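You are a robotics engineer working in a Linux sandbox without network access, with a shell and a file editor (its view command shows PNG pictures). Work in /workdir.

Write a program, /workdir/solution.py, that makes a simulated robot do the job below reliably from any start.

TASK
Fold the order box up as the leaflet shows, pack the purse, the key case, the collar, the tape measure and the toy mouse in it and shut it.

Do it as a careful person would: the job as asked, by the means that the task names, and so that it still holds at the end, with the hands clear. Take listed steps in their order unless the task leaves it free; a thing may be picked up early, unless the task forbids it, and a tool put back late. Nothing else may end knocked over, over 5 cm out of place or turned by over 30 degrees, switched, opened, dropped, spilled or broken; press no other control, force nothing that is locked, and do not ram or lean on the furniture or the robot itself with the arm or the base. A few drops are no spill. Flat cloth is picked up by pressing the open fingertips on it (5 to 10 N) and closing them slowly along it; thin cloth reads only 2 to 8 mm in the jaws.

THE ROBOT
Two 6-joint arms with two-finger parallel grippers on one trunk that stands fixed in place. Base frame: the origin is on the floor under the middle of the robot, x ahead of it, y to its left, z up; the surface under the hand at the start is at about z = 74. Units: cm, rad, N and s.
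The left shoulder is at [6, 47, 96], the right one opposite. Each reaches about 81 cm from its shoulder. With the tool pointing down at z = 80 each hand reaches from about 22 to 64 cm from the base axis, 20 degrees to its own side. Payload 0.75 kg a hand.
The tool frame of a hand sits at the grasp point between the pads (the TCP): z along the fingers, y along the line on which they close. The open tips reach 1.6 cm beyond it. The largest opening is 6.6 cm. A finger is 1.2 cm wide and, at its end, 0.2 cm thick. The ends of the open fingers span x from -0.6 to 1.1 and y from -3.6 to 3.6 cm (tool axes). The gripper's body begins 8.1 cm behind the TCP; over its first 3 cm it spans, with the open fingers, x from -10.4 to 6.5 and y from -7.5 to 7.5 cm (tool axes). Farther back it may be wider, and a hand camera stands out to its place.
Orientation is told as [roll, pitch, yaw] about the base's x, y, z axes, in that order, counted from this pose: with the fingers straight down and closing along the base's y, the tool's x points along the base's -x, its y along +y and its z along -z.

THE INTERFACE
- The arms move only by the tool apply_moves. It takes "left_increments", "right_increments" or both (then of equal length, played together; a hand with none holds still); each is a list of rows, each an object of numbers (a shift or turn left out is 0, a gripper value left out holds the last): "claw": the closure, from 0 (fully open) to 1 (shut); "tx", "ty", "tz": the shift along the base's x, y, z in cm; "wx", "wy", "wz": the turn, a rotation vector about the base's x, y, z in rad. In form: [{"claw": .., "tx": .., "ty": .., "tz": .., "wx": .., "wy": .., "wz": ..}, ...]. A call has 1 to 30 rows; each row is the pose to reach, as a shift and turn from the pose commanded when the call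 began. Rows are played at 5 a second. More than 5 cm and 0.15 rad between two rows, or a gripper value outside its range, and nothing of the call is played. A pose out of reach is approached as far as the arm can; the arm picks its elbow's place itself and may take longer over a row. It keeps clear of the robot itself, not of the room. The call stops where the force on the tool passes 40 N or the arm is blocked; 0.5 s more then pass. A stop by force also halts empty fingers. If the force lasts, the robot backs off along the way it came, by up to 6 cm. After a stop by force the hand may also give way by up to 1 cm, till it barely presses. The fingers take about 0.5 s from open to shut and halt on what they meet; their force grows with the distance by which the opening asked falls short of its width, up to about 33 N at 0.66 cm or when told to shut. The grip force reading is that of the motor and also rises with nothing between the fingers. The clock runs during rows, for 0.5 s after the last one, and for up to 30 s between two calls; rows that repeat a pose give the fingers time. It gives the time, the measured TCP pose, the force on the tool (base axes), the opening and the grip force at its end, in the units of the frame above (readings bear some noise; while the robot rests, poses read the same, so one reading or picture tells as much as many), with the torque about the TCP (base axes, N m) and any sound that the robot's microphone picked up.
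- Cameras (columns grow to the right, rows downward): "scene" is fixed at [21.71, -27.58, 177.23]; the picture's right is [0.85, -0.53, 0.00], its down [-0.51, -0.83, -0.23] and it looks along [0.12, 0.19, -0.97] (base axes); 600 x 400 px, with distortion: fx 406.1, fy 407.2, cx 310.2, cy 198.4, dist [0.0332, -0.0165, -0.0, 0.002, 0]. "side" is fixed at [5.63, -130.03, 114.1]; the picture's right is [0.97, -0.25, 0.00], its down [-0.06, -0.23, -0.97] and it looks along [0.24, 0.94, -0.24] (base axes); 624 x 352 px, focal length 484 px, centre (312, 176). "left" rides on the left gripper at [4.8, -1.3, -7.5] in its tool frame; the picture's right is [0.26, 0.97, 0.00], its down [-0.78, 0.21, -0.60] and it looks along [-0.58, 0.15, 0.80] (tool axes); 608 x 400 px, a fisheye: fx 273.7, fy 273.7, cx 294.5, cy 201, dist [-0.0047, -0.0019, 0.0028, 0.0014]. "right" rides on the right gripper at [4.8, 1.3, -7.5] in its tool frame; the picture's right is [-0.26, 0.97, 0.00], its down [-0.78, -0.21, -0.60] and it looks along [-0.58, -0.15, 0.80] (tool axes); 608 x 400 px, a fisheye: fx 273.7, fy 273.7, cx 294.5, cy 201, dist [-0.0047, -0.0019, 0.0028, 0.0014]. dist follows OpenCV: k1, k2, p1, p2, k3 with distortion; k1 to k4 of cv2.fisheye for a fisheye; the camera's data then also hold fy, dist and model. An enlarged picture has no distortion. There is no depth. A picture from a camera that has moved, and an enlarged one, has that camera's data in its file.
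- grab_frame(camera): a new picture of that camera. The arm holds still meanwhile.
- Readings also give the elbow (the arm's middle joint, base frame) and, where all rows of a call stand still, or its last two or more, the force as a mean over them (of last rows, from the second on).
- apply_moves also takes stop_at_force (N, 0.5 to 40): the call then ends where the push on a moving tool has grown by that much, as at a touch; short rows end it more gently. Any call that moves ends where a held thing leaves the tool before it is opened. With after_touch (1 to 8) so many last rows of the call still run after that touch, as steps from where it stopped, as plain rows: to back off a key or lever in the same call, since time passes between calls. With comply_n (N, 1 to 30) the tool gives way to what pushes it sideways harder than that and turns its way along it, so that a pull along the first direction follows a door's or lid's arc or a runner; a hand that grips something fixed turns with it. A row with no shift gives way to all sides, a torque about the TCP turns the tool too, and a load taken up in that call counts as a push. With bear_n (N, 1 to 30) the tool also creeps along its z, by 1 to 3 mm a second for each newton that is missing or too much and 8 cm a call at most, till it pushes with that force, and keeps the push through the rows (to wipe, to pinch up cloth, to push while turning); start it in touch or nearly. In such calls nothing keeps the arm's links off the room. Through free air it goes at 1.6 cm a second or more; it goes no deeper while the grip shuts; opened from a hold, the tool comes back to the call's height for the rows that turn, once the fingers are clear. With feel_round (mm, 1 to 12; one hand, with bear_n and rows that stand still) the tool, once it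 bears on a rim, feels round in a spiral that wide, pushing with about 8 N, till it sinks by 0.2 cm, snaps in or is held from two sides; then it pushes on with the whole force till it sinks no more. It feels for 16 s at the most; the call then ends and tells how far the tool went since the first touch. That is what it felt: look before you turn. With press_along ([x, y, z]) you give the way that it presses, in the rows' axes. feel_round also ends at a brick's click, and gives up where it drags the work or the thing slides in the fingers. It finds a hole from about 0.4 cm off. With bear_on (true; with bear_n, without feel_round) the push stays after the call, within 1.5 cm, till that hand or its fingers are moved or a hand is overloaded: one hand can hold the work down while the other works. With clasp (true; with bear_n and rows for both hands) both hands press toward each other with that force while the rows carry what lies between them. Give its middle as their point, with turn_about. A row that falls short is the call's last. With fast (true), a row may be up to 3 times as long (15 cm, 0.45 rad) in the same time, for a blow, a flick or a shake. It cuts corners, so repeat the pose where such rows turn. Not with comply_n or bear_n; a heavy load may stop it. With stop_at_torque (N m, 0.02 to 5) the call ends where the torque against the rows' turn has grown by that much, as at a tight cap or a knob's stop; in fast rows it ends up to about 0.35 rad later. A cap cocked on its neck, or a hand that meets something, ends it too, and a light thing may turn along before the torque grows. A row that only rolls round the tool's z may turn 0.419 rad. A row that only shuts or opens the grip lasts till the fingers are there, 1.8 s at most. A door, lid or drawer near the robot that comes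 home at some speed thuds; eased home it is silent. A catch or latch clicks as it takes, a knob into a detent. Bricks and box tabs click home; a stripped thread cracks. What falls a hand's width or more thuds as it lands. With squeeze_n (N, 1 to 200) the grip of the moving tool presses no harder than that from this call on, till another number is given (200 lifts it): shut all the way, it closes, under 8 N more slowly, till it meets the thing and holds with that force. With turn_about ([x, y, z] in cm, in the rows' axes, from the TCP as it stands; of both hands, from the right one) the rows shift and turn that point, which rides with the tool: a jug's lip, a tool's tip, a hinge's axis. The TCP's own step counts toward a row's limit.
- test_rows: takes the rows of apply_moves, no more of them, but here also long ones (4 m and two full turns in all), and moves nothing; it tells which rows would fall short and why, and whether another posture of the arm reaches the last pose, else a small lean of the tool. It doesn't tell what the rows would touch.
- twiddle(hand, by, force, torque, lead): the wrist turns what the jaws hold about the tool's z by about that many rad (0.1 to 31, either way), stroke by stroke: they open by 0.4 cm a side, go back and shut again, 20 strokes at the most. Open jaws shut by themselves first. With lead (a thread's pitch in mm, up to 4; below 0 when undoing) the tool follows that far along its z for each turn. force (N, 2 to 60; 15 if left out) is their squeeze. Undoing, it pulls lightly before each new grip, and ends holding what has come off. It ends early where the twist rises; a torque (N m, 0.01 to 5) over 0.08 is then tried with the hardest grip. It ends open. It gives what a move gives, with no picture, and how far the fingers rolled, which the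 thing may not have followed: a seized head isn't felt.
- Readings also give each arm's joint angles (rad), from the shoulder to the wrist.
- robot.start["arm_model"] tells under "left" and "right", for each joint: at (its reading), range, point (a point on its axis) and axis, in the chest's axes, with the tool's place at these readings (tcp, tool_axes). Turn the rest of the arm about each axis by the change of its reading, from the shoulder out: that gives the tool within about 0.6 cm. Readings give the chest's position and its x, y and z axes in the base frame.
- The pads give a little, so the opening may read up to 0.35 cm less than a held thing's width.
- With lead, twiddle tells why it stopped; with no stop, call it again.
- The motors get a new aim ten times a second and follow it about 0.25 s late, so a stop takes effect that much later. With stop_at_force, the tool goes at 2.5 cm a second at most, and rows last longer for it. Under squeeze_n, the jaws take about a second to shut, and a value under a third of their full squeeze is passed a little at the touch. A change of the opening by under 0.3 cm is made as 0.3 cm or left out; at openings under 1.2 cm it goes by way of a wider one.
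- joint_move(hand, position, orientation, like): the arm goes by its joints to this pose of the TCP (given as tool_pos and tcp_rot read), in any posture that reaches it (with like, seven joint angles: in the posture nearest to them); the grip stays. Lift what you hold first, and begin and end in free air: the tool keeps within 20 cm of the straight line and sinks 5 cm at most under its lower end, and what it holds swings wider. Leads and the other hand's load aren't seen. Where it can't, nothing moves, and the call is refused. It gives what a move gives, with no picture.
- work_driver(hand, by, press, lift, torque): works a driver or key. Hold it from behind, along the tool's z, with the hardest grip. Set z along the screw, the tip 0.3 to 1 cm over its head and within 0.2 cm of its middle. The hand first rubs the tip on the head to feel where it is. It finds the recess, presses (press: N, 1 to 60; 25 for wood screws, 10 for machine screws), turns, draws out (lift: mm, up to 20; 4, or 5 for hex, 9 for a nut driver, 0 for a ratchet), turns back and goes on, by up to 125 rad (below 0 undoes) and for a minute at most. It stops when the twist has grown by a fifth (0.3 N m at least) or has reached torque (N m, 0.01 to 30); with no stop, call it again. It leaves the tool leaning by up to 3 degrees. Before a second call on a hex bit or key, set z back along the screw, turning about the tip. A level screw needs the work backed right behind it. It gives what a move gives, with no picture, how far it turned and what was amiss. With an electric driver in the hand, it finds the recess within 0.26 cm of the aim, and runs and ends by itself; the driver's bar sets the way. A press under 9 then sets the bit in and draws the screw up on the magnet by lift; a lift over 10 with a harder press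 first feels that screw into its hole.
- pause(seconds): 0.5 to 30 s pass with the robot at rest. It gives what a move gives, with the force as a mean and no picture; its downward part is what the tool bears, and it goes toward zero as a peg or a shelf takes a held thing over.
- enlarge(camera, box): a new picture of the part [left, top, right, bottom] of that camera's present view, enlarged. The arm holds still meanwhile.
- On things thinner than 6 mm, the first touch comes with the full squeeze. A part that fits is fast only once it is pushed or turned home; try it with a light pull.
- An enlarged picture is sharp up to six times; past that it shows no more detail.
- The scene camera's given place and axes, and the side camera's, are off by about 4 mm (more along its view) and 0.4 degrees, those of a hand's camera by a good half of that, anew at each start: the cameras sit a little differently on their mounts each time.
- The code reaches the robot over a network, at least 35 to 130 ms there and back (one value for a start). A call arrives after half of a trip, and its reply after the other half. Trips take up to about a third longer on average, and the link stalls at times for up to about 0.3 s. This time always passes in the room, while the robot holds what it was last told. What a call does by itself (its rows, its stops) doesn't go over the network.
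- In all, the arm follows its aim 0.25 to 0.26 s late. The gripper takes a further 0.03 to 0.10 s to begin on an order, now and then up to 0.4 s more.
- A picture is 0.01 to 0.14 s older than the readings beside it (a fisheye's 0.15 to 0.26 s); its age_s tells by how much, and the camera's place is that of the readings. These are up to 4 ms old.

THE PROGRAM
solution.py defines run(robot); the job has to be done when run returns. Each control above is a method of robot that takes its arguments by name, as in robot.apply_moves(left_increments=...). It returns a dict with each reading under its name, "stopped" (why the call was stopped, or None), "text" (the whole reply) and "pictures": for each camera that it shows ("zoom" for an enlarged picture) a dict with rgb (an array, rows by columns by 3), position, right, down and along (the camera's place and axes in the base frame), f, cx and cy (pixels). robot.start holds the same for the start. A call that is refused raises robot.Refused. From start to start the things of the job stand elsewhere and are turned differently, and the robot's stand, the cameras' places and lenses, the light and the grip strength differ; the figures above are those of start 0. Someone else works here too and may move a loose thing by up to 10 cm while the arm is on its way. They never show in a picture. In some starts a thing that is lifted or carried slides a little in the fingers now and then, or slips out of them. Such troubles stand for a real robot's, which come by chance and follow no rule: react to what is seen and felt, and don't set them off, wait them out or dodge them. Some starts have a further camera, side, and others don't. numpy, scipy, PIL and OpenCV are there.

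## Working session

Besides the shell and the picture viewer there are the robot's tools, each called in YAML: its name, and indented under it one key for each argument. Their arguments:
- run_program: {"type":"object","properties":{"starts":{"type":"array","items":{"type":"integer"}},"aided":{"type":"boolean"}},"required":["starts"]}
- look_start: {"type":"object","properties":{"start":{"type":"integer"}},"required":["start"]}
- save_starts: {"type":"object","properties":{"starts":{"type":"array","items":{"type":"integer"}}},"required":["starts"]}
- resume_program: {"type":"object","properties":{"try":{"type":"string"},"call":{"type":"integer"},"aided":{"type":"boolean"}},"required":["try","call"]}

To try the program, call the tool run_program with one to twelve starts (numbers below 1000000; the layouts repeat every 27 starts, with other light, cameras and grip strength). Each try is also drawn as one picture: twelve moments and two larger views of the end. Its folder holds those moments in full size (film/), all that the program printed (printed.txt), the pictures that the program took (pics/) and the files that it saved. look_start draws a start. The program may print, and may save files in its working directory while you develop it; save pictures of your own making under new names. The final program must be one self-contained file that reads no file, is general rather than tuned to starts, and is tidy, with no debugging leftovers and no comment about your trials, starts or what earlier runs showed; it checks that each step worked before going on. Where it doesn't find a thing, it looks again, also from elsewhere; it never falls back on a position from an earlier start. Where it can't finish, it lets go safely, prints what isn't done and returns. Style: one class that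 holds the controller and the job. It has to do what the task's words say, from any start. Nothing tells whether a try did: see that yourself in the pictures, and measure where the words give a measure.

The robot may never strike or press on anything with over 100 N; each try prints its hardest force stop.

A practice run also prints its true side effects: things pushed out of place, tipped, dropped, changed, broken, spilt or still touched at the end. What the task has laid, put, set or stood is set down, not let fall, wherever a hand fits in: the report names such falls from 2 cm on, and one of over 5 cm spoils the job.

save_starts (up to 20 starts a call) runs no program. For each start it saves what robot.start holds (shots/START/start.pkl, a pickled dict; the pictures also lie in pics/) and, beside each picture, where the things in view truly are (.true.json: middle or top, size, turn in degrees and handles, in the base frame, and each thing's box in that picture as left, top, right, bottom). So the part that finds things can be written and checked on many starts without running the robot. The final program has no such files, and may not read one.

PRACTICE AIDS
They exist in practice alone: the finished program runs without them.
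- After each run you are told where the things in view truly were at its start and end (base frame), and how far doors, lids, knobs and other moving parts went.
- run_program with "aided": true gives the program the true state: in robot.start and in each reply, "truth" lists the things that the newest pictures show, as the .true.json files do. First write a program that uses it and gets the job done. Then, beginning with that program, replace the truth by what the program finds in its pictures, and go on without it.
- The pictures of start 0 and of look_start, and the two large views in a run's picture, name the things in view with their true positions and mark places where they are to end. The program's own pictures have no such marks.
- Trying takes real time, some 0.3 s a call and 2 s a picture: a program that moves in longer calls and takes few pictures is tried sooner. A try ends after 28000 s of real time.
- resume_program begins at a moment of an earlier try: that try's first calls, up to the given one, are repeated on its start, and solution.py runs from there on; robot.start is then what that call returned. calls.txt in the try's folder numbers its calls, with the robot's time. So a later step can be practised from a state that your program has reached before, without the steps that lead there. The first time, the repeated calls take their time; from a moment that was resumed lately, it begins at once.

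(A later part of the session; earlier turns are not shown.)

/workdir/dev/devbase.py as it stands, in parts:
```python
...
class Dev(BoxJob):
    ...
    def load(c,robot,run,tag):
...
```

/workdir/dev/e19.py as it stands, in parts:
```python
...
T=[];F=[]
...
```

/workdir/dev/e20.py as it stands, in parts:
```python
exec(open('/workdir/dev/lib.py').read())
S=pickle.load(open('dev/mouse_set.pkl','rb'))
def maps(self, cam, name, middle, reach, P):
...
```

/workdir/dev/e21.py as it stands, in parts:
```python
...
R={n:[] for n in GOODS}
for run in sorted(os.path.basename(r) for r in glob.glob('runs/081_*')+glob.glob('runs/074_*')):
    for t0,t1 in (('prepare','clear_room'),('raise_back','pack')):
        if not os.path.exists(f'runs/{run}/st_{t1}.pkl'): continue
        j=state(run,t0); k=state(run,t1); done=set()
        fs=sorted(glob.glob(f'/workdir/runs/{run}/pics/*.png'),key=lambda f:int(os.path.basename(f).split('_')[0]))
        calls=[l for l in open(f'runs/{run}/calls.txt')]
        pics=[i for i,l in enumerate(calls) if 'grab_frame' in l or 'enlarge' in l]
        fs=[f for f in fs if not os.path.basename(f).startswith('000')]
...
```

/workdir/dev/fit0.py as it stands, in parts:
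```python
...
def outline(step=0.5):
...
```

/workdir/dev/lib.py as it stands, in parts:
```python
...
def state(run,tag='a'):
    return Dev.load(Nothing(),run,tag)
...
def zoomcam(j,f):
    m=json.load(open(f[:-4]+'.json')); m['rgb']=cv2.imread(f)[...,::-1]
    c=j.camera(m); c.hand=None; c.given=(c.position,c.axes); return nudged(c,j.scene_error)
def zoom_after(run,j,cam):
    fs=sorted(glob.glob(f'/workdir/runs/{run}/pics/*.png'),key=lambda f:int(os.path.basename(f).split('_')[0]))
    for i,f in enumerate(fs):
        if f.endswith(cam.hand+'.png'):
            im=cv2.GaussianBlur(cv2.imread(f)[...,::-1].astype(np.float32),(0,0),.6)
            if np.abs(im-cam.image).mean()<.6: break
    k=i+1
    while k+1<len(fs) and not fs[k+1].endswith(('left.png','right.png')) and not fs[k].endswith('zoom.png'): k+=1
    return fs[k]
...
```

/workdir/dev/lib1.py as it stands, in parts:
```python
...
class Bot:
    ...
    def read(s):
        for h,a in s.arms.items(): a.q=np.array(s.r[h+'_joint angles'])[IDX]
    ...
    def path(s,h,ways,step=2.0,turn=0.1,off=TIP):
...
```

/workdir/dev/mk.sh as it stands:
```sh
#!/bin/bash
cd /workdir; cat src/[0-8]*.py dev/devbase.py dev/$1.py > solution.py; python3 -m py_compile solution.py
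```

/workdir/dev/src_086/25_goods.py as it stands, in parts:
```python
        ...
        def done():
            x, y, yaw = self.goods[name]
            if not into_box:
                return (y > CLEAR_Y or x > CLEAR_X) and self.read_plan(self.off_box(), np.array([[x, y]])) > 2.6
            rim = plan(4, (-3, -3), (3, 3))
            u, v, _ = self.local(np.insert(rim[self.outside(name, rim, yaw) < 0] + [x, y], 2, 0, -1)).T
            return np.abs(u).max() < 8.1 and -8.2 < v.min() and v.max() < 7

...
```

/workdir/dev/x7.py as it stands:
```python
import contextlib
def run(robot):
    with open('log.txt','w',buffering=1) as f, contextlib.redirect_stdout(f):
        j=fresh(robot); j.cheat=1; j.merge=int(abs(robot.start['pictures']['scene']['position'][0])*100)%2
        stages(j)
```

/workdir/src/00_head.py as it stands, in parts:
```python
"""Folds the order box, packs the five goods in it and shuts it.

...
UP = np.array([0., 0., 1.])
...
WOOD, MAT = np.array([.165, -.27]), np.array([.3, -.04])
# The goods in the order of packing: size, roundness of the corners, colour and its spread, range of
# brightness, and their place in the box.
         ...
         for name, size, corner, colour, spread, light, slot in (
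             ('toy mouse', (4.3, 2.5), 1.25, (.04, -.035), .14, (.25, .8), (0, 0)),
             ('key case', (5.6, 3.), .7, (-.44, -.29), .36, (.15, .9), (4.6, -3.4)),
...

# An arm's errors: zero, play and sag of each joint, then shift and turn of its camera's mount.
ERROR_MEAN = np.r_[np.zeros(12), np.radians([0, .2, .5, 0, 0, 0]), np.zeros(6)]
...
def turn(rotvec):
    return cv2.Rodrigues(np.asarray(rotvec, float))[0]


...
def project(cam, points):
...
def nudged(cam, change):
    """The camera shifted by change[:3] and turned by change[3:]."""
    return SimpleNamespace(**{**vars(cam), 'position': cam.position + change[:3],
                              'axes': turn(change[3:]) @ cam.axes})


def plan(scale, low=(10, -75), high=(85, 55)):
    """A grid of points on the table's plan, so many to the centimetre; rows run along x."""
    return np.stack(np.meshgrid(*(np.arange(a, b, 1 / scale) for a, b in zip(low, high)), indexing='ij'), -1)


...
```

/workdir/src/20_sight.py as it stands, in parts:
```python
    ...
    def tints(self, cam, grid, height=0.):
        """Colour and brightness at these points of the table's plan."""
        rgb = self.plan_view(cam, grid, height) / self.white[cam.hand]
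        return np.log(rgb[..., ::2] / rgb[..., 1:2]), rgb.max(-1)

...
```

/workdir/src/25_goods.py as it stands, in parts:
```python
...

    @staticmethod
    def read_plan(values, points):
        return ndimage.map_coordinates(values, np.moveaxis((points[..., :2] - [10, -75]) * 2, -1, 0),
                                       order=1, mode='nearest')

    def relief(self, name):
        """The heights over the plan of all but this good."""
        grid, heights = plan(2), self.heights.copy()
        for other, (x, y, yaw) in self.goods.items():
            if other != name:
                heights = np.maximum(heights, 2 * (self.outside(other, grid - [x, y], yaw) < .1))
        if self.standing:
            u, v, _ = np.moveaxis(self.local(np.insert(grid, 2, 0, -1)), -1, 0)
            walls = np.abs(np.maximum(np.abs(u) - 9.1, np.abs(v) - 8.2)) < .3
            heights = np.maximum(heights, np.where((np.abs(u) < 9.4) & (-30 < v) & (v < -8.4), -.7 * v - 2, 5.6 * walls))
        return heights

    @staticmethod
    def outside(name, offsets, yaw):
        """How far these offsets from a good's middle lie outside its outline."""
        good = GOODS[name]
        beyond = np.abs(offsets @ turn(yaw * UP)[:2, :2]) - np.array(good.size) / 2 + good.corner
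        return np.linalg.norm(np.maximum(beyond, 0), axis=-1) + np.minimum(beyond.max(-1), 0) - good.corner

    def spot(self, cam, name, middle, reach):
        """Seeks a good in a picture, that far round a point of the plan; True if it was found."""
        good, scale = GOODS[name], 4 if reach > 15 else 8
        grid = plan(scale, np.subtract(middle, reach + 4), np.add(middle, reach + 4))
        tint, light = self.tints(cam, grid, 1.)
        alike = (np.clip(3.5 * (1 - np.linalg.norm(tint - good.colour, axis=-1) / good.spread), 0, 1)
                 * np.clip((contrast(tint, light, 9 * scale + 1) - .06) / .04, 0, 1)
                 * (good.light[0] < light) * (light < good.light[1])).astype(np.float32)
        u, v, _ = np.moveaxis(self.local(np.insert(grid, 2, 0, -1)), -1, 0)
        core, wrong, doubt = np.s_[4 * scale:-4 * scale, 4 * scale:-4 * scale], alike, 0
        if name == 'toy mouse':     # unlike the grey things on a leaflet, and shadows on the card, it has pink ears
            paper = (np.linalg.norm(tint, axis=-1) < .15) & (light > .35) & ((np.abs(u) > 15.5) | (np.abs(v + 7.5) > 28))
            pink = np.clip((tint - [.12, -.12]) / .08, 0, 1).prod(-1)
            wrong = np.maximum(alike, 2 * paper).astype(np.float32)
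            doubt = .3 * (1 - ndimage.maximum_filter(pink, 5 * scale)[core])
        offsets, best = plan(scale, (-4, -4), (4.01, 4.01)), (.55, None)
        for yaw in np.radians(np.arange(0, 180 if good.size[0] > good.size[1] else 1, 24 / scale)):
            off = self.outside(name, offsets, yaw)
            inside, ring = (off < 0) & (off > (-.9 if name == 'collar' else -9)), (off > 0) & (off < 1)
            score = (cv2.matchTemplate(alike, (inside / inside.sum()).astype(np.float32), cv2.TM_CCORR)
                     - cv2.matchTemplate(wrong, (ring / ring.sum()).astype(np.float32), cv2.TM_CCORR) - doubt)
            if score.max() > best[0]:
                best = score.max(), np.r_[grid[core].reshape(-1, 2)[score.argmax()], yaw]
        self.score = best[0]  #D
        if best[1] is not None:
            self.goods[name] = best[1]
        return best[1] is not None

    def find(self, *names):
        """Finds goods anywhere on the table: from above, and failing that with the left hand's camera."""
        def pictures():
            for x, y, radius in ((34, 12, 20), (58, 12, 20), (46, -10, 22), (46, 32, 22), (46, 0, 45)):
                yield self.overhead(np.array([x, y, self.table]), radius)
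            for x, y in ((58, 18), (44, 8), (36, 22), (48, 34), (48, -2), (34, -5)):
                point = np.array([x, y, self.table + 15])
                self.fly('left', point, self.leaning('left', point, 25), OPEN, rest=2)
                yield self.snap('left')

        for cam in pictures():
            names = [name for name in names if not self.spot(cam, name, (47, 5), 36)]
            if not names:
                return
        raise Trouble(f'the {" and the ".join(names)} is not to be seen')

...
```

```bash
cd /workdir; python3 - <<'EOF'
import re
p='src/25_goods.py'; s=open(p).read()
a=s.index('    @staticmethod\n    def outside'); b=s.index('    def find(self')
s=s[:a]+'''    @staticmethod
    def outside(name, offsets, yaw):
        """How far these offsets from a good's middle lie outside its outline."""
        good, offsets = GOODS[name], offsets + 1e-6
        share = np.linalg.norm(offsets @ turn(yaw * UP)[:2, :2] / good.size * 2, ord=good.squareness, axis=-1)
        return np.linalg.norm(offsets, axis=-1) * (1 - 1 / share)

    def spot(self, cam, name, middle, reach):
        """Seeks a good by colour and outline in a picture, that far round a point of the plan; True if it was found."""
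        def match(values, pattern):
            return cv2.matchTemplate(values.astype(np.float32), pattern.astype(np.float32), cv2.TM_CCORR)

        def directions(values):
            """The slope's angle, doubled, and its square."""
            dx, dy = np.gradient(values, 1 / scale, axis=(0, 1))
            return np.dstack([(dx * dx - dy * dy).sum(-1), 2 * (dx * dy).sum(-1)]), (dx * dx + dy * dy).sum(-1, keepdims=True)

        good, scale = GOODS[name], 4 if reach > 15 else 8
        grid = plan(scale, np.subtract(middle, reach + 4), np.add(middle, reach + 4))
        tint, light = self.tints(cam, grid, 1.)
        alike = (np.clip(3.5 * (1 - np.linalg.norm(tint - good.colour, axis=-1) / good.spread), 0, 1)
                 * (good.light[0] < light) * (light < good.light[1]))
        edges, strength = directions(cv2.GaussianBlur(np.dstack([tint, .3 * np.log(light)]), (0, 0), .1 * scale))
        edges /= np.maximum(strength, .01)
        ears = np.clip((tint - [.11, -.1]) / .07, 0, 1).prod(-1) * (light > .5) * (name == 'toy mouse')
        ears -= ndimage.grey_opening(ears, int(1.3 * scale))
        offsets, best = plan(scale, (-4, -4), (4.01, 4.01)), (.46, None)
        for yaw in np.radians(np.arange(0, 180 if good.size[0] > good.size[1] else 1, 24 / scale)):
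            off = self.outside(name, offsets, yaw)
            inside, rim = (off < 0) & (off > (-.9 if name == 'collar' else -9)), np.abs(off[..., None]) < .15
            score = (match(np.maximum(alike, ears), inside / inside.sum())
                     * match(edges, np.divide(*directions(off[..., None]), where=rim, out=np.zeros_like(offsets)) / rim.sum()))
            if name == 'toy mouse':     # its pink ears tell it from shadows and other grey things
                score -= np.maximum(0, .3 - 2 * match(ears, inside) / scale ** 2)
            if score.max() > best[0]:
                best = score.max(), np.r_[grid[4 * scale:-4 * scale, 4 * scale:-4 * scale].reshape(-1, 2)[score.argmax()], yaw]
        self.score = best[0]  #D
        if best[1] is not None:
            self.goods[name] = best[1]
        return best[1] is not None

'''+s[b:]
open(p,'w').write(s)
p='src/00_head.py'; s=open(p).read()
a=s.index('# The goods in the order'); b=s.index("# An arm's errors")
s=s[:a]+'''# The goods in the order of packing: size, squareness of the outline, colour and its spread, range of
# brightness, and their place in the box.
GOODS = {name: SimpleNamespace(size=size, squareness=squareness, colour=colour, spread=spread, light=light, slot=slot)
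         for name, size, squareness, colour, spread, light, slot in (
             ('toy mouse', (4.5, 2.6), 2, (.04, -.035), .14, (.22, .8), (0, 0)),
             ('key case', (5.6, 3.), 7, (-.44, -.29), .36, (.15, .9), (4.6, -3.4)),
             ('purse', (5., 4.2), 7, (-.33, .39), .4, (.15, .9), (-4.6, -3.2)),
             ('tape measure', (4.1, 4.1), 2, (.24, -1.05), .45, (.45, 1.3), (4.3, 2.7)),
             ('collar', (4., 4.), 2, (.56, -.03), .26, (.1, .6), (-4.3, 2.7)))}

'''+s[b:]
open(p,'w').write(s)
EOF
cat > dev/e22.py <<'EOF'
src=open('/workdir/dev/lib.py').read()
exec(src)
import inspect
code=open('/workdir/src/25_goods.py').read(); code=code[code.index('    def spot('):code.index('    def find(')]
code=code.replace("(.46, None)","(-9, None); self.map=None").replace("            if score.max() > best[0]:","            self.map=score if self.map is None else np.maximum(self.map,score); self.grid=grid[4*scale:-4*scale,4*scale:-4*scale]\n            if score.max() > best[0]:")
exec('class T(Dev):\n'+code); Dev.spot=T.spot
S=pickle.load(open('dev/mouse_set.pkl','rb'))
for name in GOODS:
    A=[];F=[];E=[]
    for run,tag,f,mid,reach,p in S:
        if not run.startswith('081') or (reach<15 and name!='toy mouse'): continue
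        j=state(run,tag); c=zoomcam(j,f); p=j.goods[name][:2].copy(); y0=j.goods[name][2]; j.spot(c,name,mid,reach); g,s=j.grid,j.map
        px=project(c,np.r_[p,75.]); vis=(px>25).all() and (px<np.array(c.image.shape[1::-1])-25).all()
        d=np.linalg.norm(g-p,axis=-1)
        if vis: A.append(s[d<2.5].max())
        if vis and tag=='prepare':
            t=j.robot.truth[name]; E.append(np.r_[j.goods[name][:2]-t['centre'][:2]-(j.box[:2]-j.robot.truth['order box']['centre'][:2]),(np.degrees(j.goods[name][2])-t.get('yaw',0)+45)%90-45])
        F.append(s[d>3.5].max())
    print(name,np.sort(A)[:8],np.sort(F)[-6:],'err',np.mean(E,0),np.abs(E).max(0))
R={n:[] for n in GOODS}
for run in sorted(os.path.basename(r) for r in glob.glob('runs/081_*')+glob.glob('runs/074_*')):
    for t0,t1 in (('prepare','clear_room'),('raise_back','pack')):
        if not os.path.exists(f'runs/{run}/st_{t1}.pkl'): continue
        j=state(run,t0); k=state(run,t1); done=set()
        fs=sorted(glob.glob(f'/workdir/runs/{run}/pics/*.png'),key=lambda f:int(os.path.basename(f).split('_')[0]))
        calls=[l for l in open(f'runs/{run}/calls.txt')]
        pics=[i for i,l in enumerate(calls) if 'grab_frame' in l or 'enlarge' in l]
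        fs=[f for f in fs if not os.path.basename(f).startswith('000')]
        for i,f in zip(pics,fs):
            if not (j.robot.n<=i<k.robot.n) or not f.endswith(('left.png','right.png')): continue
            c=zoomcam(j,f); c=nudged(c,-j.scene_error); c.hand=f.split('_')[-1][:-4]
            ds={n:np.linalg.norm(np.r_[j.goods[n][:2],75]-c.position) for n in GOODS}
            px={n:np.linalg.norm(project(c,np.r_[j.goods[n][:2],75.])-[294,125]) for n in GOODS}
            n=min(GOODS,key=px.get)
            if px[n]>50 or ds[n]>21 or n in done: continue
            done.add(n); was=j.goods[n].copy(); j.spot(c,n,was[:2],5); j.goods[n]=was; R[n].append(j.score)
            if j.score<.55: print(run,f,n,j.score)
for n in R: print(n,len(R[n]),np.sort(R[n])[:10])
EOF
python3 dev/e22.py
```

```text
toy mouse [0.65 0.7  0.7  0.71 0.72 0.75 0.76 0.76] [0.36 0.36 0.37 0.38 0.4  0.41] err [-0.12  0.07 -0.43] [0.62 0.21 5.  ]
key case [0.77 0.77 0.78 0.79 0.8  0.8  0.8  0.81] [0.09 0.09 0.1  0.1  0.13 0.13] err [-0.02  0.12 -0.19] [0.37 0.42 4.  ]
purse [0.84 0.84 0.88 0.88 0.88 0.88 0.89 0.89] [0.07 0.08 0.08 0.08 0.08 0.09] err [-0.02  0.17  0.43] [0.47 0.5  4.  ]
tape measure [0.84 0.84 0.85 0.85 0.86 0.86 0.87 0.88] [0.17 0.22 0.23 0.23 0.23 0.25] err [-0.02  0.04 -9.75] [ 0.82  0.36 42.  ]
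collar [0.69 0.71 0.76 0.77 0.77 0.77 0.78 0.79] [0.07 0.08 0.08 0.08 0.1  0.12] err [-0.06  0.2   7.14] [ 0.47  0.43 43.  ]
074_start24 /workdir/runs/074_start24/pics/658_left.png toy mouse 0.50485885
toy mouse 23 [0.5  0.6  0.71 0.74 0.74 0.74 0.77 0.79 0.8  0.8 ]
key case 19 [0.72 0.73 0.83 0.83 0.84 0.84 0.84 0.84 0.85 0.85]
purse 19 [0.82 0.9  0.91 0.92 0.92 0.92 0.92 0.92 0.93 0.93]
tape measure 24 [0.95 0.95 0.96 0.96 0.96 0.97 0.97 0.97 0.97 0.97]
collar 21 [0.79 0.83 0.83 0.83 0.88 0.88 0.88 0.89 0.89 0.89]
```

```bash
cd /workdir; python3 -c "
import cv2,numpy as np
a=[cv2.imread(f) for f in ('runs/074_start24/pics/658_left.png','runs/081_start11/pics/508_left.png','runs/081_start25/pics/065_left.png')]
cv2.imwrite('dev/v.png',np.hstack([cv2.resize(i[20:260,170:420],None,fx=2,fy=2) for i in a]))"; python3 dev/e12.py 081 | tail -30
```

```text
inner wall31 7/11 12/12 12/11 10/12 12/11 3/11 11/10 7/11 11/10 14/11 8/12
near wall31 11/14 15/14 14/14 13/14 13/14 9/14 14/14 15/14 12/14 11/14 13/14
near wing31 13/13 15/15 15/14 17/15 16/14 10/14 6/8 0/1 1/1 0/0 0/0 0/0 1/1 11/14 13/14 0/0 0/0 2/0 0/0 1/0
far wall31 10/13 10/13 11/13 13/13 15/13 7/13 9/12 10/13 13/13
far wing31 7/6 3/4 18/14 11/11 13/11 2/1 3/0 15/12 10/11 8/8 0/0 4/5 14/15 1/0 3/0 2/0 2/0 13/10
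flap31 12/11 10/12 13/12 17/12 13/12 8/11 0/1 11/11 1/3 11/14 14/11
near wall120 91/88 90/90 91/90 93/91 92/90 90/89 90/89 92/90 93/90
far wall120 88/89 90/90 90/91 91/90 91/91 88/88 91/90 90/89 89/90
far back ear90 86/88 88/87 88/88 86/89 88/88 84/88 88/88 88/88 88/88
near back ear90 88/88 88/87 88/88 90/90 90/88 86/87 90/88 88/88 90/88
near front ear90 90/88 88/89 88/88 88/88 88/88 88/88 90/88 88/89 88/88
far front ear90 88/87 86/88 88/87 84/86 86/87 86/88 86/87 88/87 86/87
front wall4 90/90 90/90 90/90 90/90 90/90 90/90 90/90 90/90 90/90 90/90
near wing120 96/93 96/94 95/93 96/94 97/94 97/94 10/10 94/91 95/92 95/93
far wing120 94/96 96/96 98/99 98/98 97/98 95/96 98/97 96/97 99/98
flap120 65/68 65/67 66/69 66/66 65/68 64/68 65/68 63/66 64/61
back wall60 19/- 17/20 37/- 17/19 18/- 18/- 37/- 19/- 17/17
back wall70 33/- 33/35 36/- 33/34 35/- 34/- 34/- 34/35 34/34
near wall120 -0.0,-0.0 -0.0,0.0 -0.0,0.0 -0.0,0.1 -0.1,-0.0 -0.1,-0.0 -0.0,0.1 -0.1,-0.1 -0.0,-0.0
far wall120 -0.0,-0.0 0.1,-0.0 -0.0,-0.0 0.1,-0.0 0.1,-0.0 0.0,-0.0 0.1,-0.0 0.1,-0.0 0.0,0.0
far back ear90 0.0,0.1 0.0,-0.0 0.1,0.0 0.1,-0.0 0.1,-0.0 -0.1,0.0 0.0,-0.0 0.1,-0.0 -0.0,-0.0
near back ear90 0.0,0.0 0.1,0.0 0.0,0.0 0.1,-0.0 -0.0,0.0 0.1,0.0 0.0,0.0 0.1,-0.0 0.0,0.0
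near front ear90 -0.1,0.1 0.1,-0.0 -0.0,-0.0 0.0,-0.1 -0.1,-0.1 0.2,-0.0 0.1,0.0 0.1,-0.0 0.0,0.0
far front ear90 -0.1,0.0 0.1,-0.1 -0.0,0.0 0.1,-0.1 -0.1,-0.0 0.2,-0.0 0.1,0.0 0.1,-0.0 0.1,0.0
front wall4 -0.1,0.0 -0.0,-0.0 0.1,-0.0 0.1,0.0 -0.1,0.1 -0.0,0.0 -0.0,0.3 -0.0,-0.1 -0.0,-0.1 0.0,-0.1
near wing120 -0.0,0.0 -0.0,0.0 0.0,-0.0 -0.0,-0.0 -0.1,0.0 -0.0,-0.0 -0.1,0.1 -0.2,0.1 0.0,-0.0 -0.0,-0.1
far wing120 -0.1,0.1 -0.1,-0.0 0.1,0.0 -0.0,-0.0 0.0,-0.0 -0.1,0.0 -0.2,0.1 0.0,0.0 -0.1,-0.1
flap120 -0.1,0.4 -0.2,0.2 0.1,0.3 -0.1,0.0 0.0,0.2 -0.1,0.3 -0.3,0.2 -0.0,0.2 -0.1,-0.2
back wall60 -0.1,0.3 -0.2,0.2 0.1,0.3 -0.1,0.1 -0.0,0.3 -0.1,0.4 -0.3,0.4 -0.1,0.3 -0.1,0.2
back wall70 -0.1,0.3 -0.1,0.3 0.1,0.2 -0.0,0.1 -0.0,0.4 -0.1,0.2 -0.1,0.4 0.0,0.3 -0.1,0.1
```

View /workdir/dev/v.png

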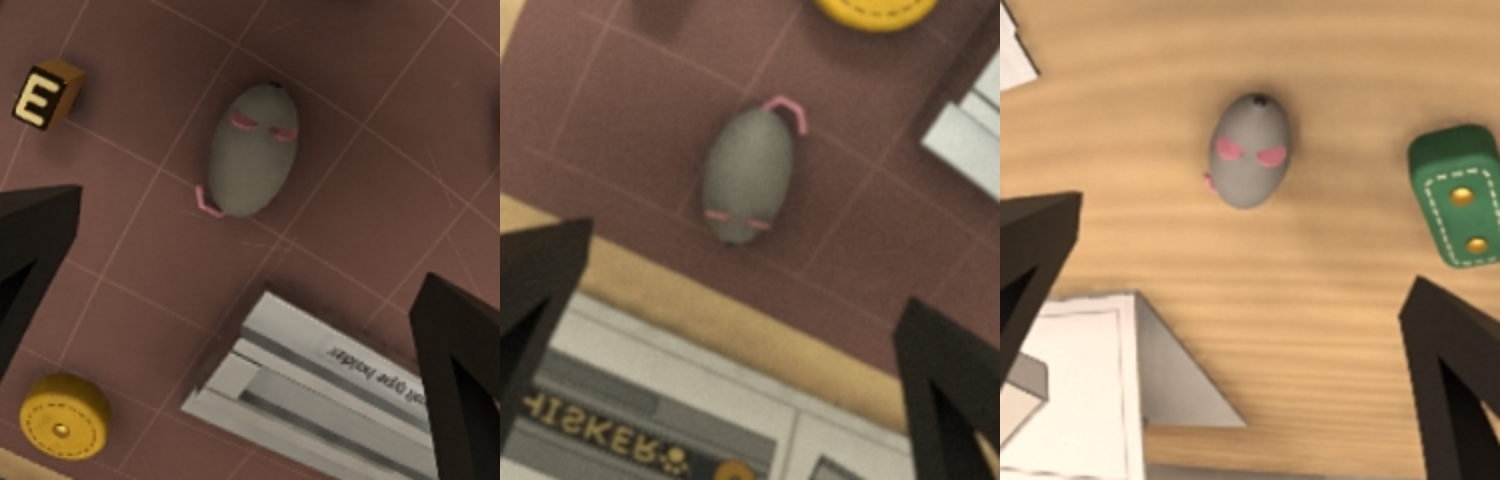

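```bash
cd /workdir; sed -i "s/if name == 'toy mouse':     # its pink ears tell it from shadows and other grey things/if name == 'toy mouse' and reach > 5:       # its pink ears tell it from shadows and other grey things/" src/25_goods.py; sed -i 's/j.cheat=1/j.cheat=0/' dev/x7.py; dev/mk.sh x7; grep -n "reach > 5" solution.py
```

```text
810:            if name == 'toy mouse' and reach > 5:       # its pink ears tell it from shadows and other grey things
```

run_program:
  starts: [4,8,19,25,1,13,26,20,22,5,6,7]
  aided: true

```text
start 4: the program ran to its end; ended at 1128 s after 536 calls; force stops 0; side effects: none; picture: runs/087_start4/film.png
truly, at the start (base frame, cm): order box middle [42.6, -7.2, 74.1], turned 177.0 degrees; purse middle [69.6, 16.9, 74.9], turned -94.0 degrees; order box inside top [42.6, -7.3, 74.2], turned 177.0 degrees; key case middle [57.1, 29.5, 74.9], turned 137.0 degrees; collar middle [30.9, 17.4, 74.8], turned 144.0 degrees; tape measure middle [48.4, 18.5, 74.8], turned -140.0 degrees; toy mouse middle [58.8, 14.4, 74.9], turned -17.0 degrees; brass paw type middle [33.8, 30.0, 75.1], turned -90.0 degrees; brass e type middle [41.8, 30.0, 75.1], turned -90.0 degrees; brass h type middle [33.8, 35.5, 75.1], turned -90.0 degrees; brass s type middle [49.8, 30.0, 75.1], turned -90.0 degrees; order box right side middle [30.8, -6.6, 74.1], turned to 0.0 degrees (shut 90.0, open 0.0); thumb nut middle [33.8, 44.0, 74.8], turned -90.0 degrees; order box right front ear middle [31.4, 4.5, 74.1], turned to -0.0 degrees (shut 90.0, open 0.0); order box front wall middle [43.2, 4.0, 74.1], turned to -0.0 degrees (shut 90.0, open 0.0); order box wall top middle [43.3, 6.9, 74.1], turned to -0.0 degrees (shut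 90.0, open 0.0)
truly, at the end (base frame, cm): order box middle [39.1, 3.8, 74.1], turned -178.0 degrees; purse middle [33.8, 0.4, 75.1], turned -90.0 degrees; order box inside top [39.1, 3.7, 74.2], turned -178.0 degrees; key case middle [43.6, 0.9, 75.1], turned -177.0 degrees; collar middle [34.5, 6.5, 75.0], turned 146.0 degrees; tape measure middle [43.0, 6.8, 75.0], turned -139.0 degrees; toy mouse middle [38.8, 4.1, 75.1], turned -88.0 degrees; oil bottle middle [27.3, -63.3, 77.9], turned -90.0 degrees; thumb nut middle [33.8, 44.0, 74.8], turned -90.0 degrees; end stop middle [33.8, 53.2, 74.7], turned -90.0 degrees; brass h type middle [33.8, 35.5, 75.1], turned -90.0 degrees; brass paw type middle [33.8, 30.0, 75.1], turned -90.0 degrees; dubbin tin middle [27.3, -70.5, 75.4], turned -90.0 degrees; type holder middle [47.8, 49.5, 76.0], turned -90.0 degrees; brass e type middle [41.8, 30.0, 75.1], turned -90.0 degrees; brass s type middle [49.8, 30.0, 75.1], turned -90.0 degrees
truly, parts that move: order box right side turns from 90 (shut) to 0 (open) degrees: 0 at the start, 0 to 151.3 on the way, 89.8 at the end; order box right front ear turns from 90 (shut) to 0 (open) degrees: -0 at the start, -33.3 to 154.3 on the way, 89.6 at the end; order box front wall turns from 90 (shut) to 0 (open) degrees: -0 at the start, -0.2 to 90.5 on the way, 89.5 at the end; order box wall top turns from 90 (shut) to 0 (open) degrees: -0 at the start, -0.6 to 101.3 on the way, 87.5 at the end; order box lid flap turns from 90 (shut) to 0 (open) degrees: 0 at the start, 0 to 123.3 on the way, 85.7 at the end; order box inner wall turns from 90 (shut) to 0 (open) degrees: -0 at the start, -0.2 to 105.8 on the way, 91.7 at the end; order box left front ear turns from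 90 (shut) to 0 (open) degrees: -0 at the start, -27.7 to 153 on the way, 89.6 at the end; order box left side turns from 90 (shut) to 0 (open) degrees: 0 at the start, 0 to 149.7 on the way, 89.8 at the end

start 8: the program ran to its end; ended at 1463 s after 656 calls; force stops 0; side effects: none; picture: runs/087_start8/film.png
truly, at the start (base frame, cm): order box middle [35.6, -26.8, 74.1], turned -149.0 degrees; purse middle [24.8, 12.1, 74.9], turned 122.0 degrees; order box inside top [35.6, -26.9, 74.2], turned -149.0 degrees; key case middle [36.4, 0.9, 74.9], turned 31.0 degrees; collar middle [25.7, 2.5, 74.8], turned -122.0 degrees; tape measure middle [50.7, 11.5, 74.8], turned 25.0 degrees; toy mouse middle [38.0, 12.0, 74.9], turned 65.0 degrees; brass e type middle [36.8, 20.0, 75.1], turned -90.0 degrees; brass paw type middle [28.8, 20.0, 75.1], turned -90.0 degrees; brass s type middle [44.8, 20.0, 75.1], turned -90.0 degrees; brass h type middle [28.8, 25.5, 75.1], turned -90.0 degrees; order box wall top middle [28.4, -14.7, 74.1], turned to -0.0 degrees (shut 90.0, open 0.0); order box front wall middle [29.9, -17.2, 74.1], turned to -0.0 degrees (shut 90.0, open 0.0); order box inner wall middle [26.9, -12.2, 74.1], turned to -0.0 degrees (shut 90.0, open 0.0); order box left front ear middle [40.0, -11.2, 74.1], turned to -0.0 degrees (shut 90.0, open 0.0); order box left side middle [45.7, -20.8, 74.1], turned to -0.0 degrees (shut 90.0, open 0.0)
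truly, at the end (base frame, cm): order box middle [38.0, 7.0, 74.1], turned -177.0 degrees; purse middle [33.1, 3.8, 75.1], turned -177.0 degrees; order box inside top [38.0, 6.9, 74.2], turned -177.0 degrees; key case middle [42.6, 3.7, 75.1], turned 2.0 degrees; collar middle [33.7, 10.0, 75.0], turned -163.0 degrees; tape measure middle [41.8, 10.0, 75.0], turned 94.0 degrees; toy mouse middle [38.0, 7.4, 75.1], turned 92.0 degrees; end stop middle [28.8, 43.2, 74.7], turned -90.0 degrees; thumb nut middle [28.8, 34.0, 74.8], turned -90.0 degrees; oil bottle middle [22.3, -73.3, 77.9], turned -90.0 degrees; type holder middle [42.8, 39.5, 76.0], turned -90.0 degrees; brass h type middle [28.8, 25.5, 75.1], turned -90.0 degrees; brass paw type middle [28.8, 20.0, 75.1], turned -90.0 degrees; dubbin tin middle [22.3, -80.5, 75.4], turned -90.0 degrees; brass e type middle [36.8, 20.0, 75.1], turned -90.0 degrees; order box wall top middle [37.6, 15.3, 79.5], turned to 91.6 degrees (shut 90.0, open 0.0)
truly, parts that move: order box wall top turns from 90 (shut) to 0 (open) degrees: -0 at the start, -0.1 to 100 on the way, 91.6 at the end; order box front wall turns from 90 (shut) to 0 (open) degrees: -0 at the start, -0.2 to 90.5 on the way, 89.5 at the end; order box inner wall turns from 90 (shut) to 0 (open) degrees: -0 at the start, -0.3 to 98.7 on the way, 87.6 at the end; order box left front ear turns from 90 (shut) to 0 (open) degrees: -0 at the start, -29.6 to 155.5 on the way, 89.6 at the end; order box left side turns from 90 (shut) to 0 (open) degrees: -0 at the start, -0 to 150.6 on the way, 89.8 at the end; order box right back ear turns from 90 (shut) to 0 (open) degrees: 0 at the start, -28.6 to 156.2 on the way, 89.5 at the end; order box right lid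 wing turns from 90 (shut) to 0 (open) degrees: 0 at the start, 0 to 159.3 on the way, 93.4 at the end; order box right side turns from 90 (shut) to 0 (open) degrees: -0 at the start, -0 to 150.4 on the way, 89.5 at the end

start 19: the program ran to its end; ended at 1616 s after 768 calls; force stops 1, the hardest at 40 N; side effects: none; picture: runs/087_start19/film.png
truly, at the start (base frame, cm): order box middle [40.3, -15.5, 74.1], turned -176.0 degrees; purse middle [61.7, 9.2, 74.9], turned 176.0 degrees; order box inside top [40.3, -15.6, 74.2], turned -176.0 degrees; key case middle [37.3, 10.4, 74.9], turned -8.0 degrees; collar middle [24.5, 4.7, 74.8], turned -133.0 degrees; tape measure middle [51.9, 10.2, 74.8], turned 99.0 degrees; toy mouse middle [60.1, -6.5, 74.9], turned -5.0 degrees; order box front wall middle [39.6, -4.4, 74.1], turned to -0.0 degrees (shut 90.0, open 0.0); order box right side middle [28.5, -16.3, 74.1], turned to 0.0 degrees (shut 90.0, open 0.0); order box wall top middle [39.4, -1.4, 74.1], turned to -0.0 degrees (shut 90.0, open 0.0); order box left side middle [52.1, -14.7, 74.1], turned to 0.0 degrees (shut 90.0, open 0.0); order box back wall middle [41.1, -26.7, 74.1], turned to -0.0 degrees (shut 90.0, open 0.0); order box right front ear middle [27.8, -5.2, 74.1], turned to -0.0 degrees (shut 90.0, open 0.0); brass paw type middle [33.8, 20.0, 75.1], turned -90.0 degrees; order box inner wall middle [39.2, 1.4, 74.1], turned to -0.0 degrees (shut 90.0, open 0.0); order box left front ear middle [51.3, -3.6, 74.1], turned to -0.0 degrees (shut 90.0, open 0.0)
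truly, at the end (base frame, cm): order box middle [38.5, 3.2, 74.1], turned -179.0 degrees; purse middle [33.6, 0.0, 75.1], turned -89.0 degrees; order box inside top [38.5, 3.1, 74.2], turned -179.0 degrees; key case middle [43.2, 0.2, 75.1], turned -179.0 degrees; collar middle [34.0, 6.1, 75.0], turned -122.0 degrees; tape measure middle [42.6, 6.7, 75.0], turned 121.0 degrees; toy mouse middle [38.4, 3.6, 75.1], turned 87.0 degrees; end stop middle [33.8, 43.2, 74.7], turned -90.0 degrees; thumb nut middle [33.8, 34.0, 74.8], turned -90.0 degrees; oil bottle middle [27.3, -73.3, 77.9], turned -90.0 degrees; brass h type middle [33.8, 25.5, 75.1], turned -90.0 degrees; type holder middle [47.8, 39.5, 76.0], turned -90.0 degrees; brass paw type middle [33.8, 20.0, 75.1], turned -90.0 degrees; dubbin tin middle [27.3, -80.5, 75.4], turned -90.0 degrees; brass e type middle [41.8, 20.0, 75.1], turned -90.0 degrees; order box wall top middle [38.3, 11.4, 79.5], turned to 87.7 degrees (shut 90.0, open 0.0)
truly, parts that move: order box front wall turns from 90 (shut) to 0 (open) degrees: -0 at the start, -0.8 to 90.5 on the way, 89.5 at the end; order box right side turns from 90 (shut) to 0 (open) degrees: 0 at the start, 0 to 148 on the way, 89.3 at the end; order box wall top turns from 90 (shut) to 0 (open) degrees: -0 at the start, -2.4 to 100.5 on the way, 87.7 at the end; order box left side turns from 90 (shut) to 0 (open) degrees: 0 at the start, 0 to 151 on the way, 89.7 at the end; order box back wall turns from 90 (shut) to 0 (open) degrees: -0 at the start, -0.1 to 90.6 on the way, 87.9 at the end; order box right front ear turns from 90 (shut) to 0 (open) degrees: -0 at the start, -24.8 to 154 on the way, 89.6 at the end; order box inner wall turns from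 90 (shut) to 0 (open) degrees: -0 at the start, -0 to 104 on the way, 91.5 at the end; order box left front ear turns from 90 (shut) to 0 (open) degrees: -0 at the start, -31.4 to 153.3 on the way, 89.6 at the end

start 25: the program ran to its end; ended at 1372 s after 639 calls; force stops 2, the hardest at 56 N; side effects: none; picture: runs/087_start25/film.png
truly, at the start (base frame, cm): order box middle [49.9, -16.8, 74.1], turned -178.0 degrees; purse middle [44.3, 18.8, 74.9], turned -19.0 degrees; order box inside top [49.9, -17.0, 74.2], turned -178.0 degrees; key case middle [63.9, 16.6, 74.9], turned 19.0 degrees; collar middle [34.3, 2.0, 74.8], turned -112.0 degrees; tape measure middle [51.3, 10.4, 74.8], turned 132.0 degrees; toy mouse middle [61.8, 9.3, 74.9], turned 161.0 degrees; brass paw type middle [38.8, 25.0, 75.1], turned -90.0 degrees; brass e type middle [46.8, 25.0, 75.1], turned -90.0 degrees; brass h type middle [38.8, 30.5, 75.1], turned -90.0 degrees; brass s type middle [54.8, 25.0, 75.1], turned -90.0 degrees; order box right side middle [38.1, -17.3, 74.1], turned to 0.0 degrees (shut 90.0, open 0.0); order box right front ear middle [37.8, -6.1, 74.1], turned to -0.0 degrees (shut 90.0, open 0.0); thumb nut middle [38.8, 39.0, 74.8], turned -90.0 degrees; order box inner wall middle [49.3, 0.2, 74.1], turned to -0.0 degrees (shut 90.0, open 0.0); order box wall top middle [49.4, -2.7, 74.1], turned to -0.0 degrees (shut 90.0, open 0.0)
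truly, at the end (base frame, cm): order box middle [37.2, 5.0, 74.1], turned -180.0 degrees; purse middle [32.4, 2.1, 75.1], turned 2.0 degrees; order box inside top [37.2, 4.9, 74.2], turned -180.0 degrees; key case middle [41.8, 1.6, 75.1], turned 1.0 degrees; collar middle [32.4, 8.1, 75.0], turned -103.0 degrees; tape measure middle [41.1, 7.7, 75.0], turned 141.0 degrees; toy mouse middle [37.2, 4.8, 75.1], turned 85.0 degrees; oil bottle middle [32.3, -68.3, 77.9], turned -90.0 degrees; end stop middle [38.8, 48.2, 74.7], turned -90.0 degrees; thumb nut middle [38.8, 39.0, 74.8], turned -90.0 degrees; brass h type middle [38.8, 30.5, 75.1], turned -90.0 degrees; dubbin tin middle [32.3, -75.5, 75.4], turned -90.0 degrees; brass paw type middle [38.8, 25.0, 75.1], turned -90.0 degrees; type holder middle [52.8, 44.5, 76.0], turned -90.0 degrees; brass e type middle [46.8, 25.0, 75.1], turned -90.0 degrees; order box wall top middle [37.1, 13.3, 79.5], turned to 87.3 degrees (shut 90.0, open 0.0)
truly, parts that move: order box right side turns from 90 (shut) to 0 (open) degrees: 0 at the start, 0 to 151.4 on the way, 89.8 at the end; order box right front ear turns from 90 (shut) to 0 (open) degrees: -0 at the start, -33.7 to 155.7 on the way, 89.6 at the end; order box inner wall turns from 90 (shut) to 0 (open) degrees: -0 at the start, -0.3 to 106.5 on the way, 92 at the end; order box wall top turns from 90 (shut) to 0 (open) degrees: -0 at the start, -0.2 to 101.1 on the way, 87.3 at the end; order box right lid wing turns from 90 (shut) to 0 (open) degrees: 0 at the start, 0 to 156.2 on the way, 91 at the end; order box lid flap turns from 90 (shut) to 0 (open) degrees: 0 at the start, 0 to 121.8 on the way, 85.7 at the end; order box front wall turns from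 90 (shut) to 0 (open) degrees: -0 at the start, -0.2 to 90.5 on the way, 89.5 at the end; order box left front ear turns from 90 (shut) to 0 (open) degrees: -0 at the start, -25.7 to 152.8 on the way, 89.6 at the end

start 1: the program ran to its end; ended at 1613 s after 794 calls; force stops 0; side effects: none; picture: runs/087_start1/film.png
truly, at the start (base frame, cm): order box middle [41.8, -13.6, 74.1], turned 172.0 degrees; purse middle [39.9, 24.5, 74.9], turned 84.0 degrees; order box inside top [41.8, -13.7, 74.2], turned 172.0 degrees; key case middle [36.7, 15.0, 74.9], turned -86.0 degrees; collar middle [45.4, 12.2, 74.8], turned 109.0 degrees; tape measure middle [69.5, 20.0, 74.8], turned 81.0 degrees; toy mouse middle [56.5, 14.2, 74.9], turned 86.0 degrees; order box right side middle [30.1, -12.0, 74.1], turned to 0.0 degrees (shut 90.0, open 0.0); order box right front ear middle [31.7, -0.9, 74.1], turned to -0.0 degrees (shut 90.0, open 0.0); brass paw type middle [33.8, 30.0, 75.1], turned -90.0 degrees; brass e type middle [41.8, 30.0, 75.1], turned -90.0 degrees; brass h type middle [33.8, 35.5, 75.1], turned -90.0 degrees; order box front wall middle [43.4, -2.5, 74.1], turned to -0.0 degrees (shut 90.0, open 0.0); order box right back ear middle [28.6, -23.0, 74.1], turned to 0.0 degrees (shut 90.0, open 0.0); order box wall top middle [43.8, 0.4, 74.1], turned to -0.0 degrees (shut 90.0, open 0.0); brass s type middle [49.8, 30.0, 75.1], turned -90.0 degrees
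truly, at the end (base frame, cm): order box middle [37.9, -12.8, 74.1], turned 172.0 degrees; purse middle [39.9, 24.5, 74.9], turned 84.0 degrees; order box inside top [37.9, -12.9, 74.2], turned 172.0 degrees; key case middle [47.1, 20.2, 74.9], turned -89.0 degrees; collar middle [32.9, 20.2, 74.8], turned 119.0 degrees; tape measure middle [69.5, 20.0, 74.8], turned 81.0 degrees; toy mouse middle [54.2, 20.2, 74.9], turned 77.0 degrees; oil bottle middle [27.3, -63.3, 77.9], turned -90.0 degrees; thumb nut middle [33.8, 44.0, 74.8], turned -90.0 degrees; end stop middle [33.8, 53.2, 74.7], turned -90.0 degrees; brass h type middle [33.8, 35.5, 75.1], turned -90.0 degrees; order box lid flap middle [33.3, -44.9, 74.1], turned to 0.5 degrees (shut 90.0, open 0.0); brass paw type middle [33.8, 30.0, 75.1], turned -90.0 degrees; dubbin tin middle [27.3, -70.5, 75.4], turned -90.0 degrees; order box right lid wing middle [24.0, -33.4, 74.6], turned to 12.8 degrees (shut 90.0, open 0.0); order box lid middle [34.8, -34.6, 74.1], turned to 0.0 degrees (shut 90.0, open 0.0)
truly, parts that move: order box right side turns from 90 (shut) to 0 (open) degrees: 0 at the start, 0 to 38.8 on the way, 15.6 at the end; order box right front ear turns from 90 (shut) to 0 (open) degrees: -0 at the start, -0.2 to -0 on the way, -0.2 at the end; order box front wall turns from 90 (shut) to 0 (open) degrees: -0 at the start, -2 to 0.3 on the way, -0 at the end; order box right back ear turns from 90 (shut) to 0 (open) degrees: 0 at the start, 0 to 0.5 on the way, 0.2 at the end; order box wall top turns from 90 (shut) to 0 (open) degrees: -0 at the start, -4 to 10.1 on the way, 0.5 at the end; order box inner wall turns from 90 (shut) to 0 (open) degrees: -0 at the start, -0.1 to 41.1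 on the way, 16.5 at the end; order box lid flap turns from 90 (shut) to 0 (open) degrees: 0 at the start, 0 to 0.8 on the way, 0.5 at the end; order box right lid wing turns from 90 (shut) to 0 (open) degrees: 0 at the start, 0 to 34.6 on the way, 12.8 at the end

start 13: the program ran to its end; ended at 1531 s after 696 calls; force stops 0; side effects: type holder was pushed out of place; type leaflet was pushed out of place; picture: runs/087_start13/film.png
truly, at the start (base frame, cm): order box middle [38.3, -12.3, 74.1], turned 157.0 degrees; purse middle [37.7, 14.9, 74.9], turned -87.0 degrees; order box inside top [38.3, -12.4, 74.2], turned 157.0 degrees; key case middle [49.5, 13.9, 74.9], turned -176.0 degrees; collar middle [24.1, 7.5, 74.8], turned -119.0 degrees; tape measure middle [24.8, 15.4, 74.8], turned -122.0 degrees; toy mouse middle [64.1, 8.5, 74.9], turned -90.0 degrees; brass s type middle [44.8, 25.0, 75.1], turned -90.0 degrees; brass e type middle [36.8, 25.0, 75.1], turned -90.0 degrees; brass h type middle [28.8, 30.5, 75.1], turned -90.0 degrees; order box right side middle [27.4, -7.7, 74.1], turned to 0.0 degrees (shut 90.0, open 0.0); brass paw type middle [28.8, 25.0, 75.1], turned -90.0 degrees; order box right back ear middle [23.2, -18.0, 74.1], turned to 0.0 degrees (shut 90.0, open 0.0); type holder middle [42.8, 44.5, 76.0], turned -90.0 degrees; thumb nut middle [28.8, 39.0, 74.8], turned -90.0 degrees; order box back wall middle [34.0, -22.6, 74.1], turned to -0.0 degrees (shut 90.0, open 0.0)
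truly, at the end (base frame, cm): order box middle [39.3, 6.5, 74.1], turned -178.0 degrees; purse middle [34.7, 3.4, 75.1], turned 0.0 degrees; order box inside top [39.3, 6.4, 74.2], turned -178.0 degrees; key case middle [43.4, 3.7, 75.1], turned -179.0 degrees; collar middle [34.7, 9.5, 75.0], turned -107.0 degrees; tape measure middle [43.3, 9.5, 75.0], turned -96.0 degrees; end stop middle [28.8, 48.2, 74.7], turned -90.0 degrees; thumb nut middle [28.8, 39.0, 74.8], turned -90.0 degrees; type holder middle [35.6, 48.5, 76.0], turned -120.0 degrees; oil bottle middle [22.3, -68.3, 77.9], turned -90.0 degrees; brass h type middle [28.8, 30.5, 75.1], turned -90.0 degrees; type leaflet middle [50.3, 61.4, 89.8], turned -161.0 degrees; brass paw type middle [28.8, 25.0, 75.1], turned -90.0 degrees; brass e type middle [36.8, 25.0, 75.1], turned -90.0 degrees; dubbin tin middle [22.3, -75.5, 75.4], turned -90.0 degrees; brass s type middle [44.8, 25.0, 75.1], turned -90.0 degrees
truly, parts that move: order box right side turns from 90 (shut) to 0 (open) degrees: 0 at the start, 0 to 149.8 on the way, 89.7 at the end; order box right back ear turns from 90 (shut) to 0 (open) degrees: 0 at the start, -27.7 to 153.9 on the way, 89.5 at the end; order box back wall turns from 90 (shut) to 0 (open) degrees: -0 at the start, -0.3 to 90.5 on the way, 87.9 at the end; order box lid flap turns from 90 (shut) to 0 (open) degrees: 0 at the start, 0 to 118.7 on the way, 86 at the end; order box lid turns from 90 (shut) to 0 (open) degrees: 0 at the start, -5.3 to 94 on the way, 94 at the end; order box left lid wing turns from 90 (shut) to 0 (open) degrees: 0 at the start, 0 to 167.1 on the way, 97.5 at the end; order box right front ear turns from 90 (shut) to 0 (open) degrees: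 -0 at the start, -27.7 to 153.9 on the way, 89.6 at the end; order box wall top turns from 90 (shut) to 0 (open) degrees: -0 at the start, -0.3 to 98.3 on the way, 88.6 at the end

start 26: the program ran to its end; ended at 1510 s after 699 calls; force stops 2, the hardest at 43 N; side effects: none; picture: runs/087_start26/film.png
truly, at the start (base frame, cm): order box middle [35.2, -14.2, 74.1], turned 177.0 degrees; purse middle [28.1, 17.0, 74.9], turned 21.0 degrees; order box inside top [35.2, -14.3, 74.2], turned 177.0 degrees; key case middle [67.6, 15.9, 74.9], turned 72.0 degrees; collar middle [28.1, 9.2, 74.8], turned -21.0 degrees; tape measure middle [39.2, 15.6, 74.8], turned -152.0 degrees; toy mouse middle [60.8, 22.6, 74.9], turned -97.0 degrees; order box front wall middle [35.8, -3.0, 74.1], turned to -0.0 degrees (shut 90.0, open 0.0); order box right side middle [23.4, -13.5, 74.1], turned to -0.0 degrees (shut 90.0, open 0.0); order box wall top middle [35.9, -0.1, 74.1], turned to -0.0 degrees (shut 90.0, open 0.0); order box right front ear middle [24.0, -2.4, 74.1], turned to -0.0 degrees (shut 90.0, open 0.0); order box left side middle [47.0, -14.8, 74.1], turned to -0.0 degrees (shut 90.0, open 0.0); order box inner wall middle [36.1, 2.8, 74.1], turned to -0.0 degrees (shut 90.0, open 0.0); order box back wall middle [34.6, -25.3, 74.1], turned to -0.0 degrees (shut 90.0, open 0.0); order box left front ear middle [47.5, -3.7, 74.1], turned to -0.0 degrees (shut 90.0, open 0.0); order box right back ear middle [22.8, -24.6, 74.1], turned to 0.0 degrees (shut 90.0, open 0.0)
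truly, at the end (base frame, cm): order box middle [38.8, 7.5, 74.1], turned -178.0 degrees; purse middle [34.1, 4.3, 75.1], turned 2.0 degrees; order box inside top [38.8, 7.4, 74.2], turned -178.0 degrees; key case middle [43.2, 4.4, 75.1], turned 2.0 degrees; collar middle [34.0, 10.1, 75.0], turned -32.0 degrees; tape measure middle [42.7, 10.3, 75.0], turned -140.0 degrees; toy mouse middle [38.6, 7.7, 75.1], turned -83.0 degrees; thumb nut middle [28.8, 44.0, 74.8], turned -90.0 degrees; oil bottle middle [22.3, -63.3, 77.9], turned -90.0 degrees; end stop middle [28.8, 53.2, 74.7], turned -90.0 degrees; brass h type middle [28.8, 35.5, 75.1], turned -90.0 degrees; brass paw type middle [28.8, 30.0, 75.1], turned -90.0 degrees; type holder middle [42.8, 49.5, 76.0], turned -90.0 degrees; brass e type middle [36.8, 30.0, 75.1], turned -90.0 degrees; dubbin tin middle [22.3, -70.5, 75.4], turned -90.0 degrees; brass s type middle [44.8, 30.0, 75.1], turned -90.0 degrees
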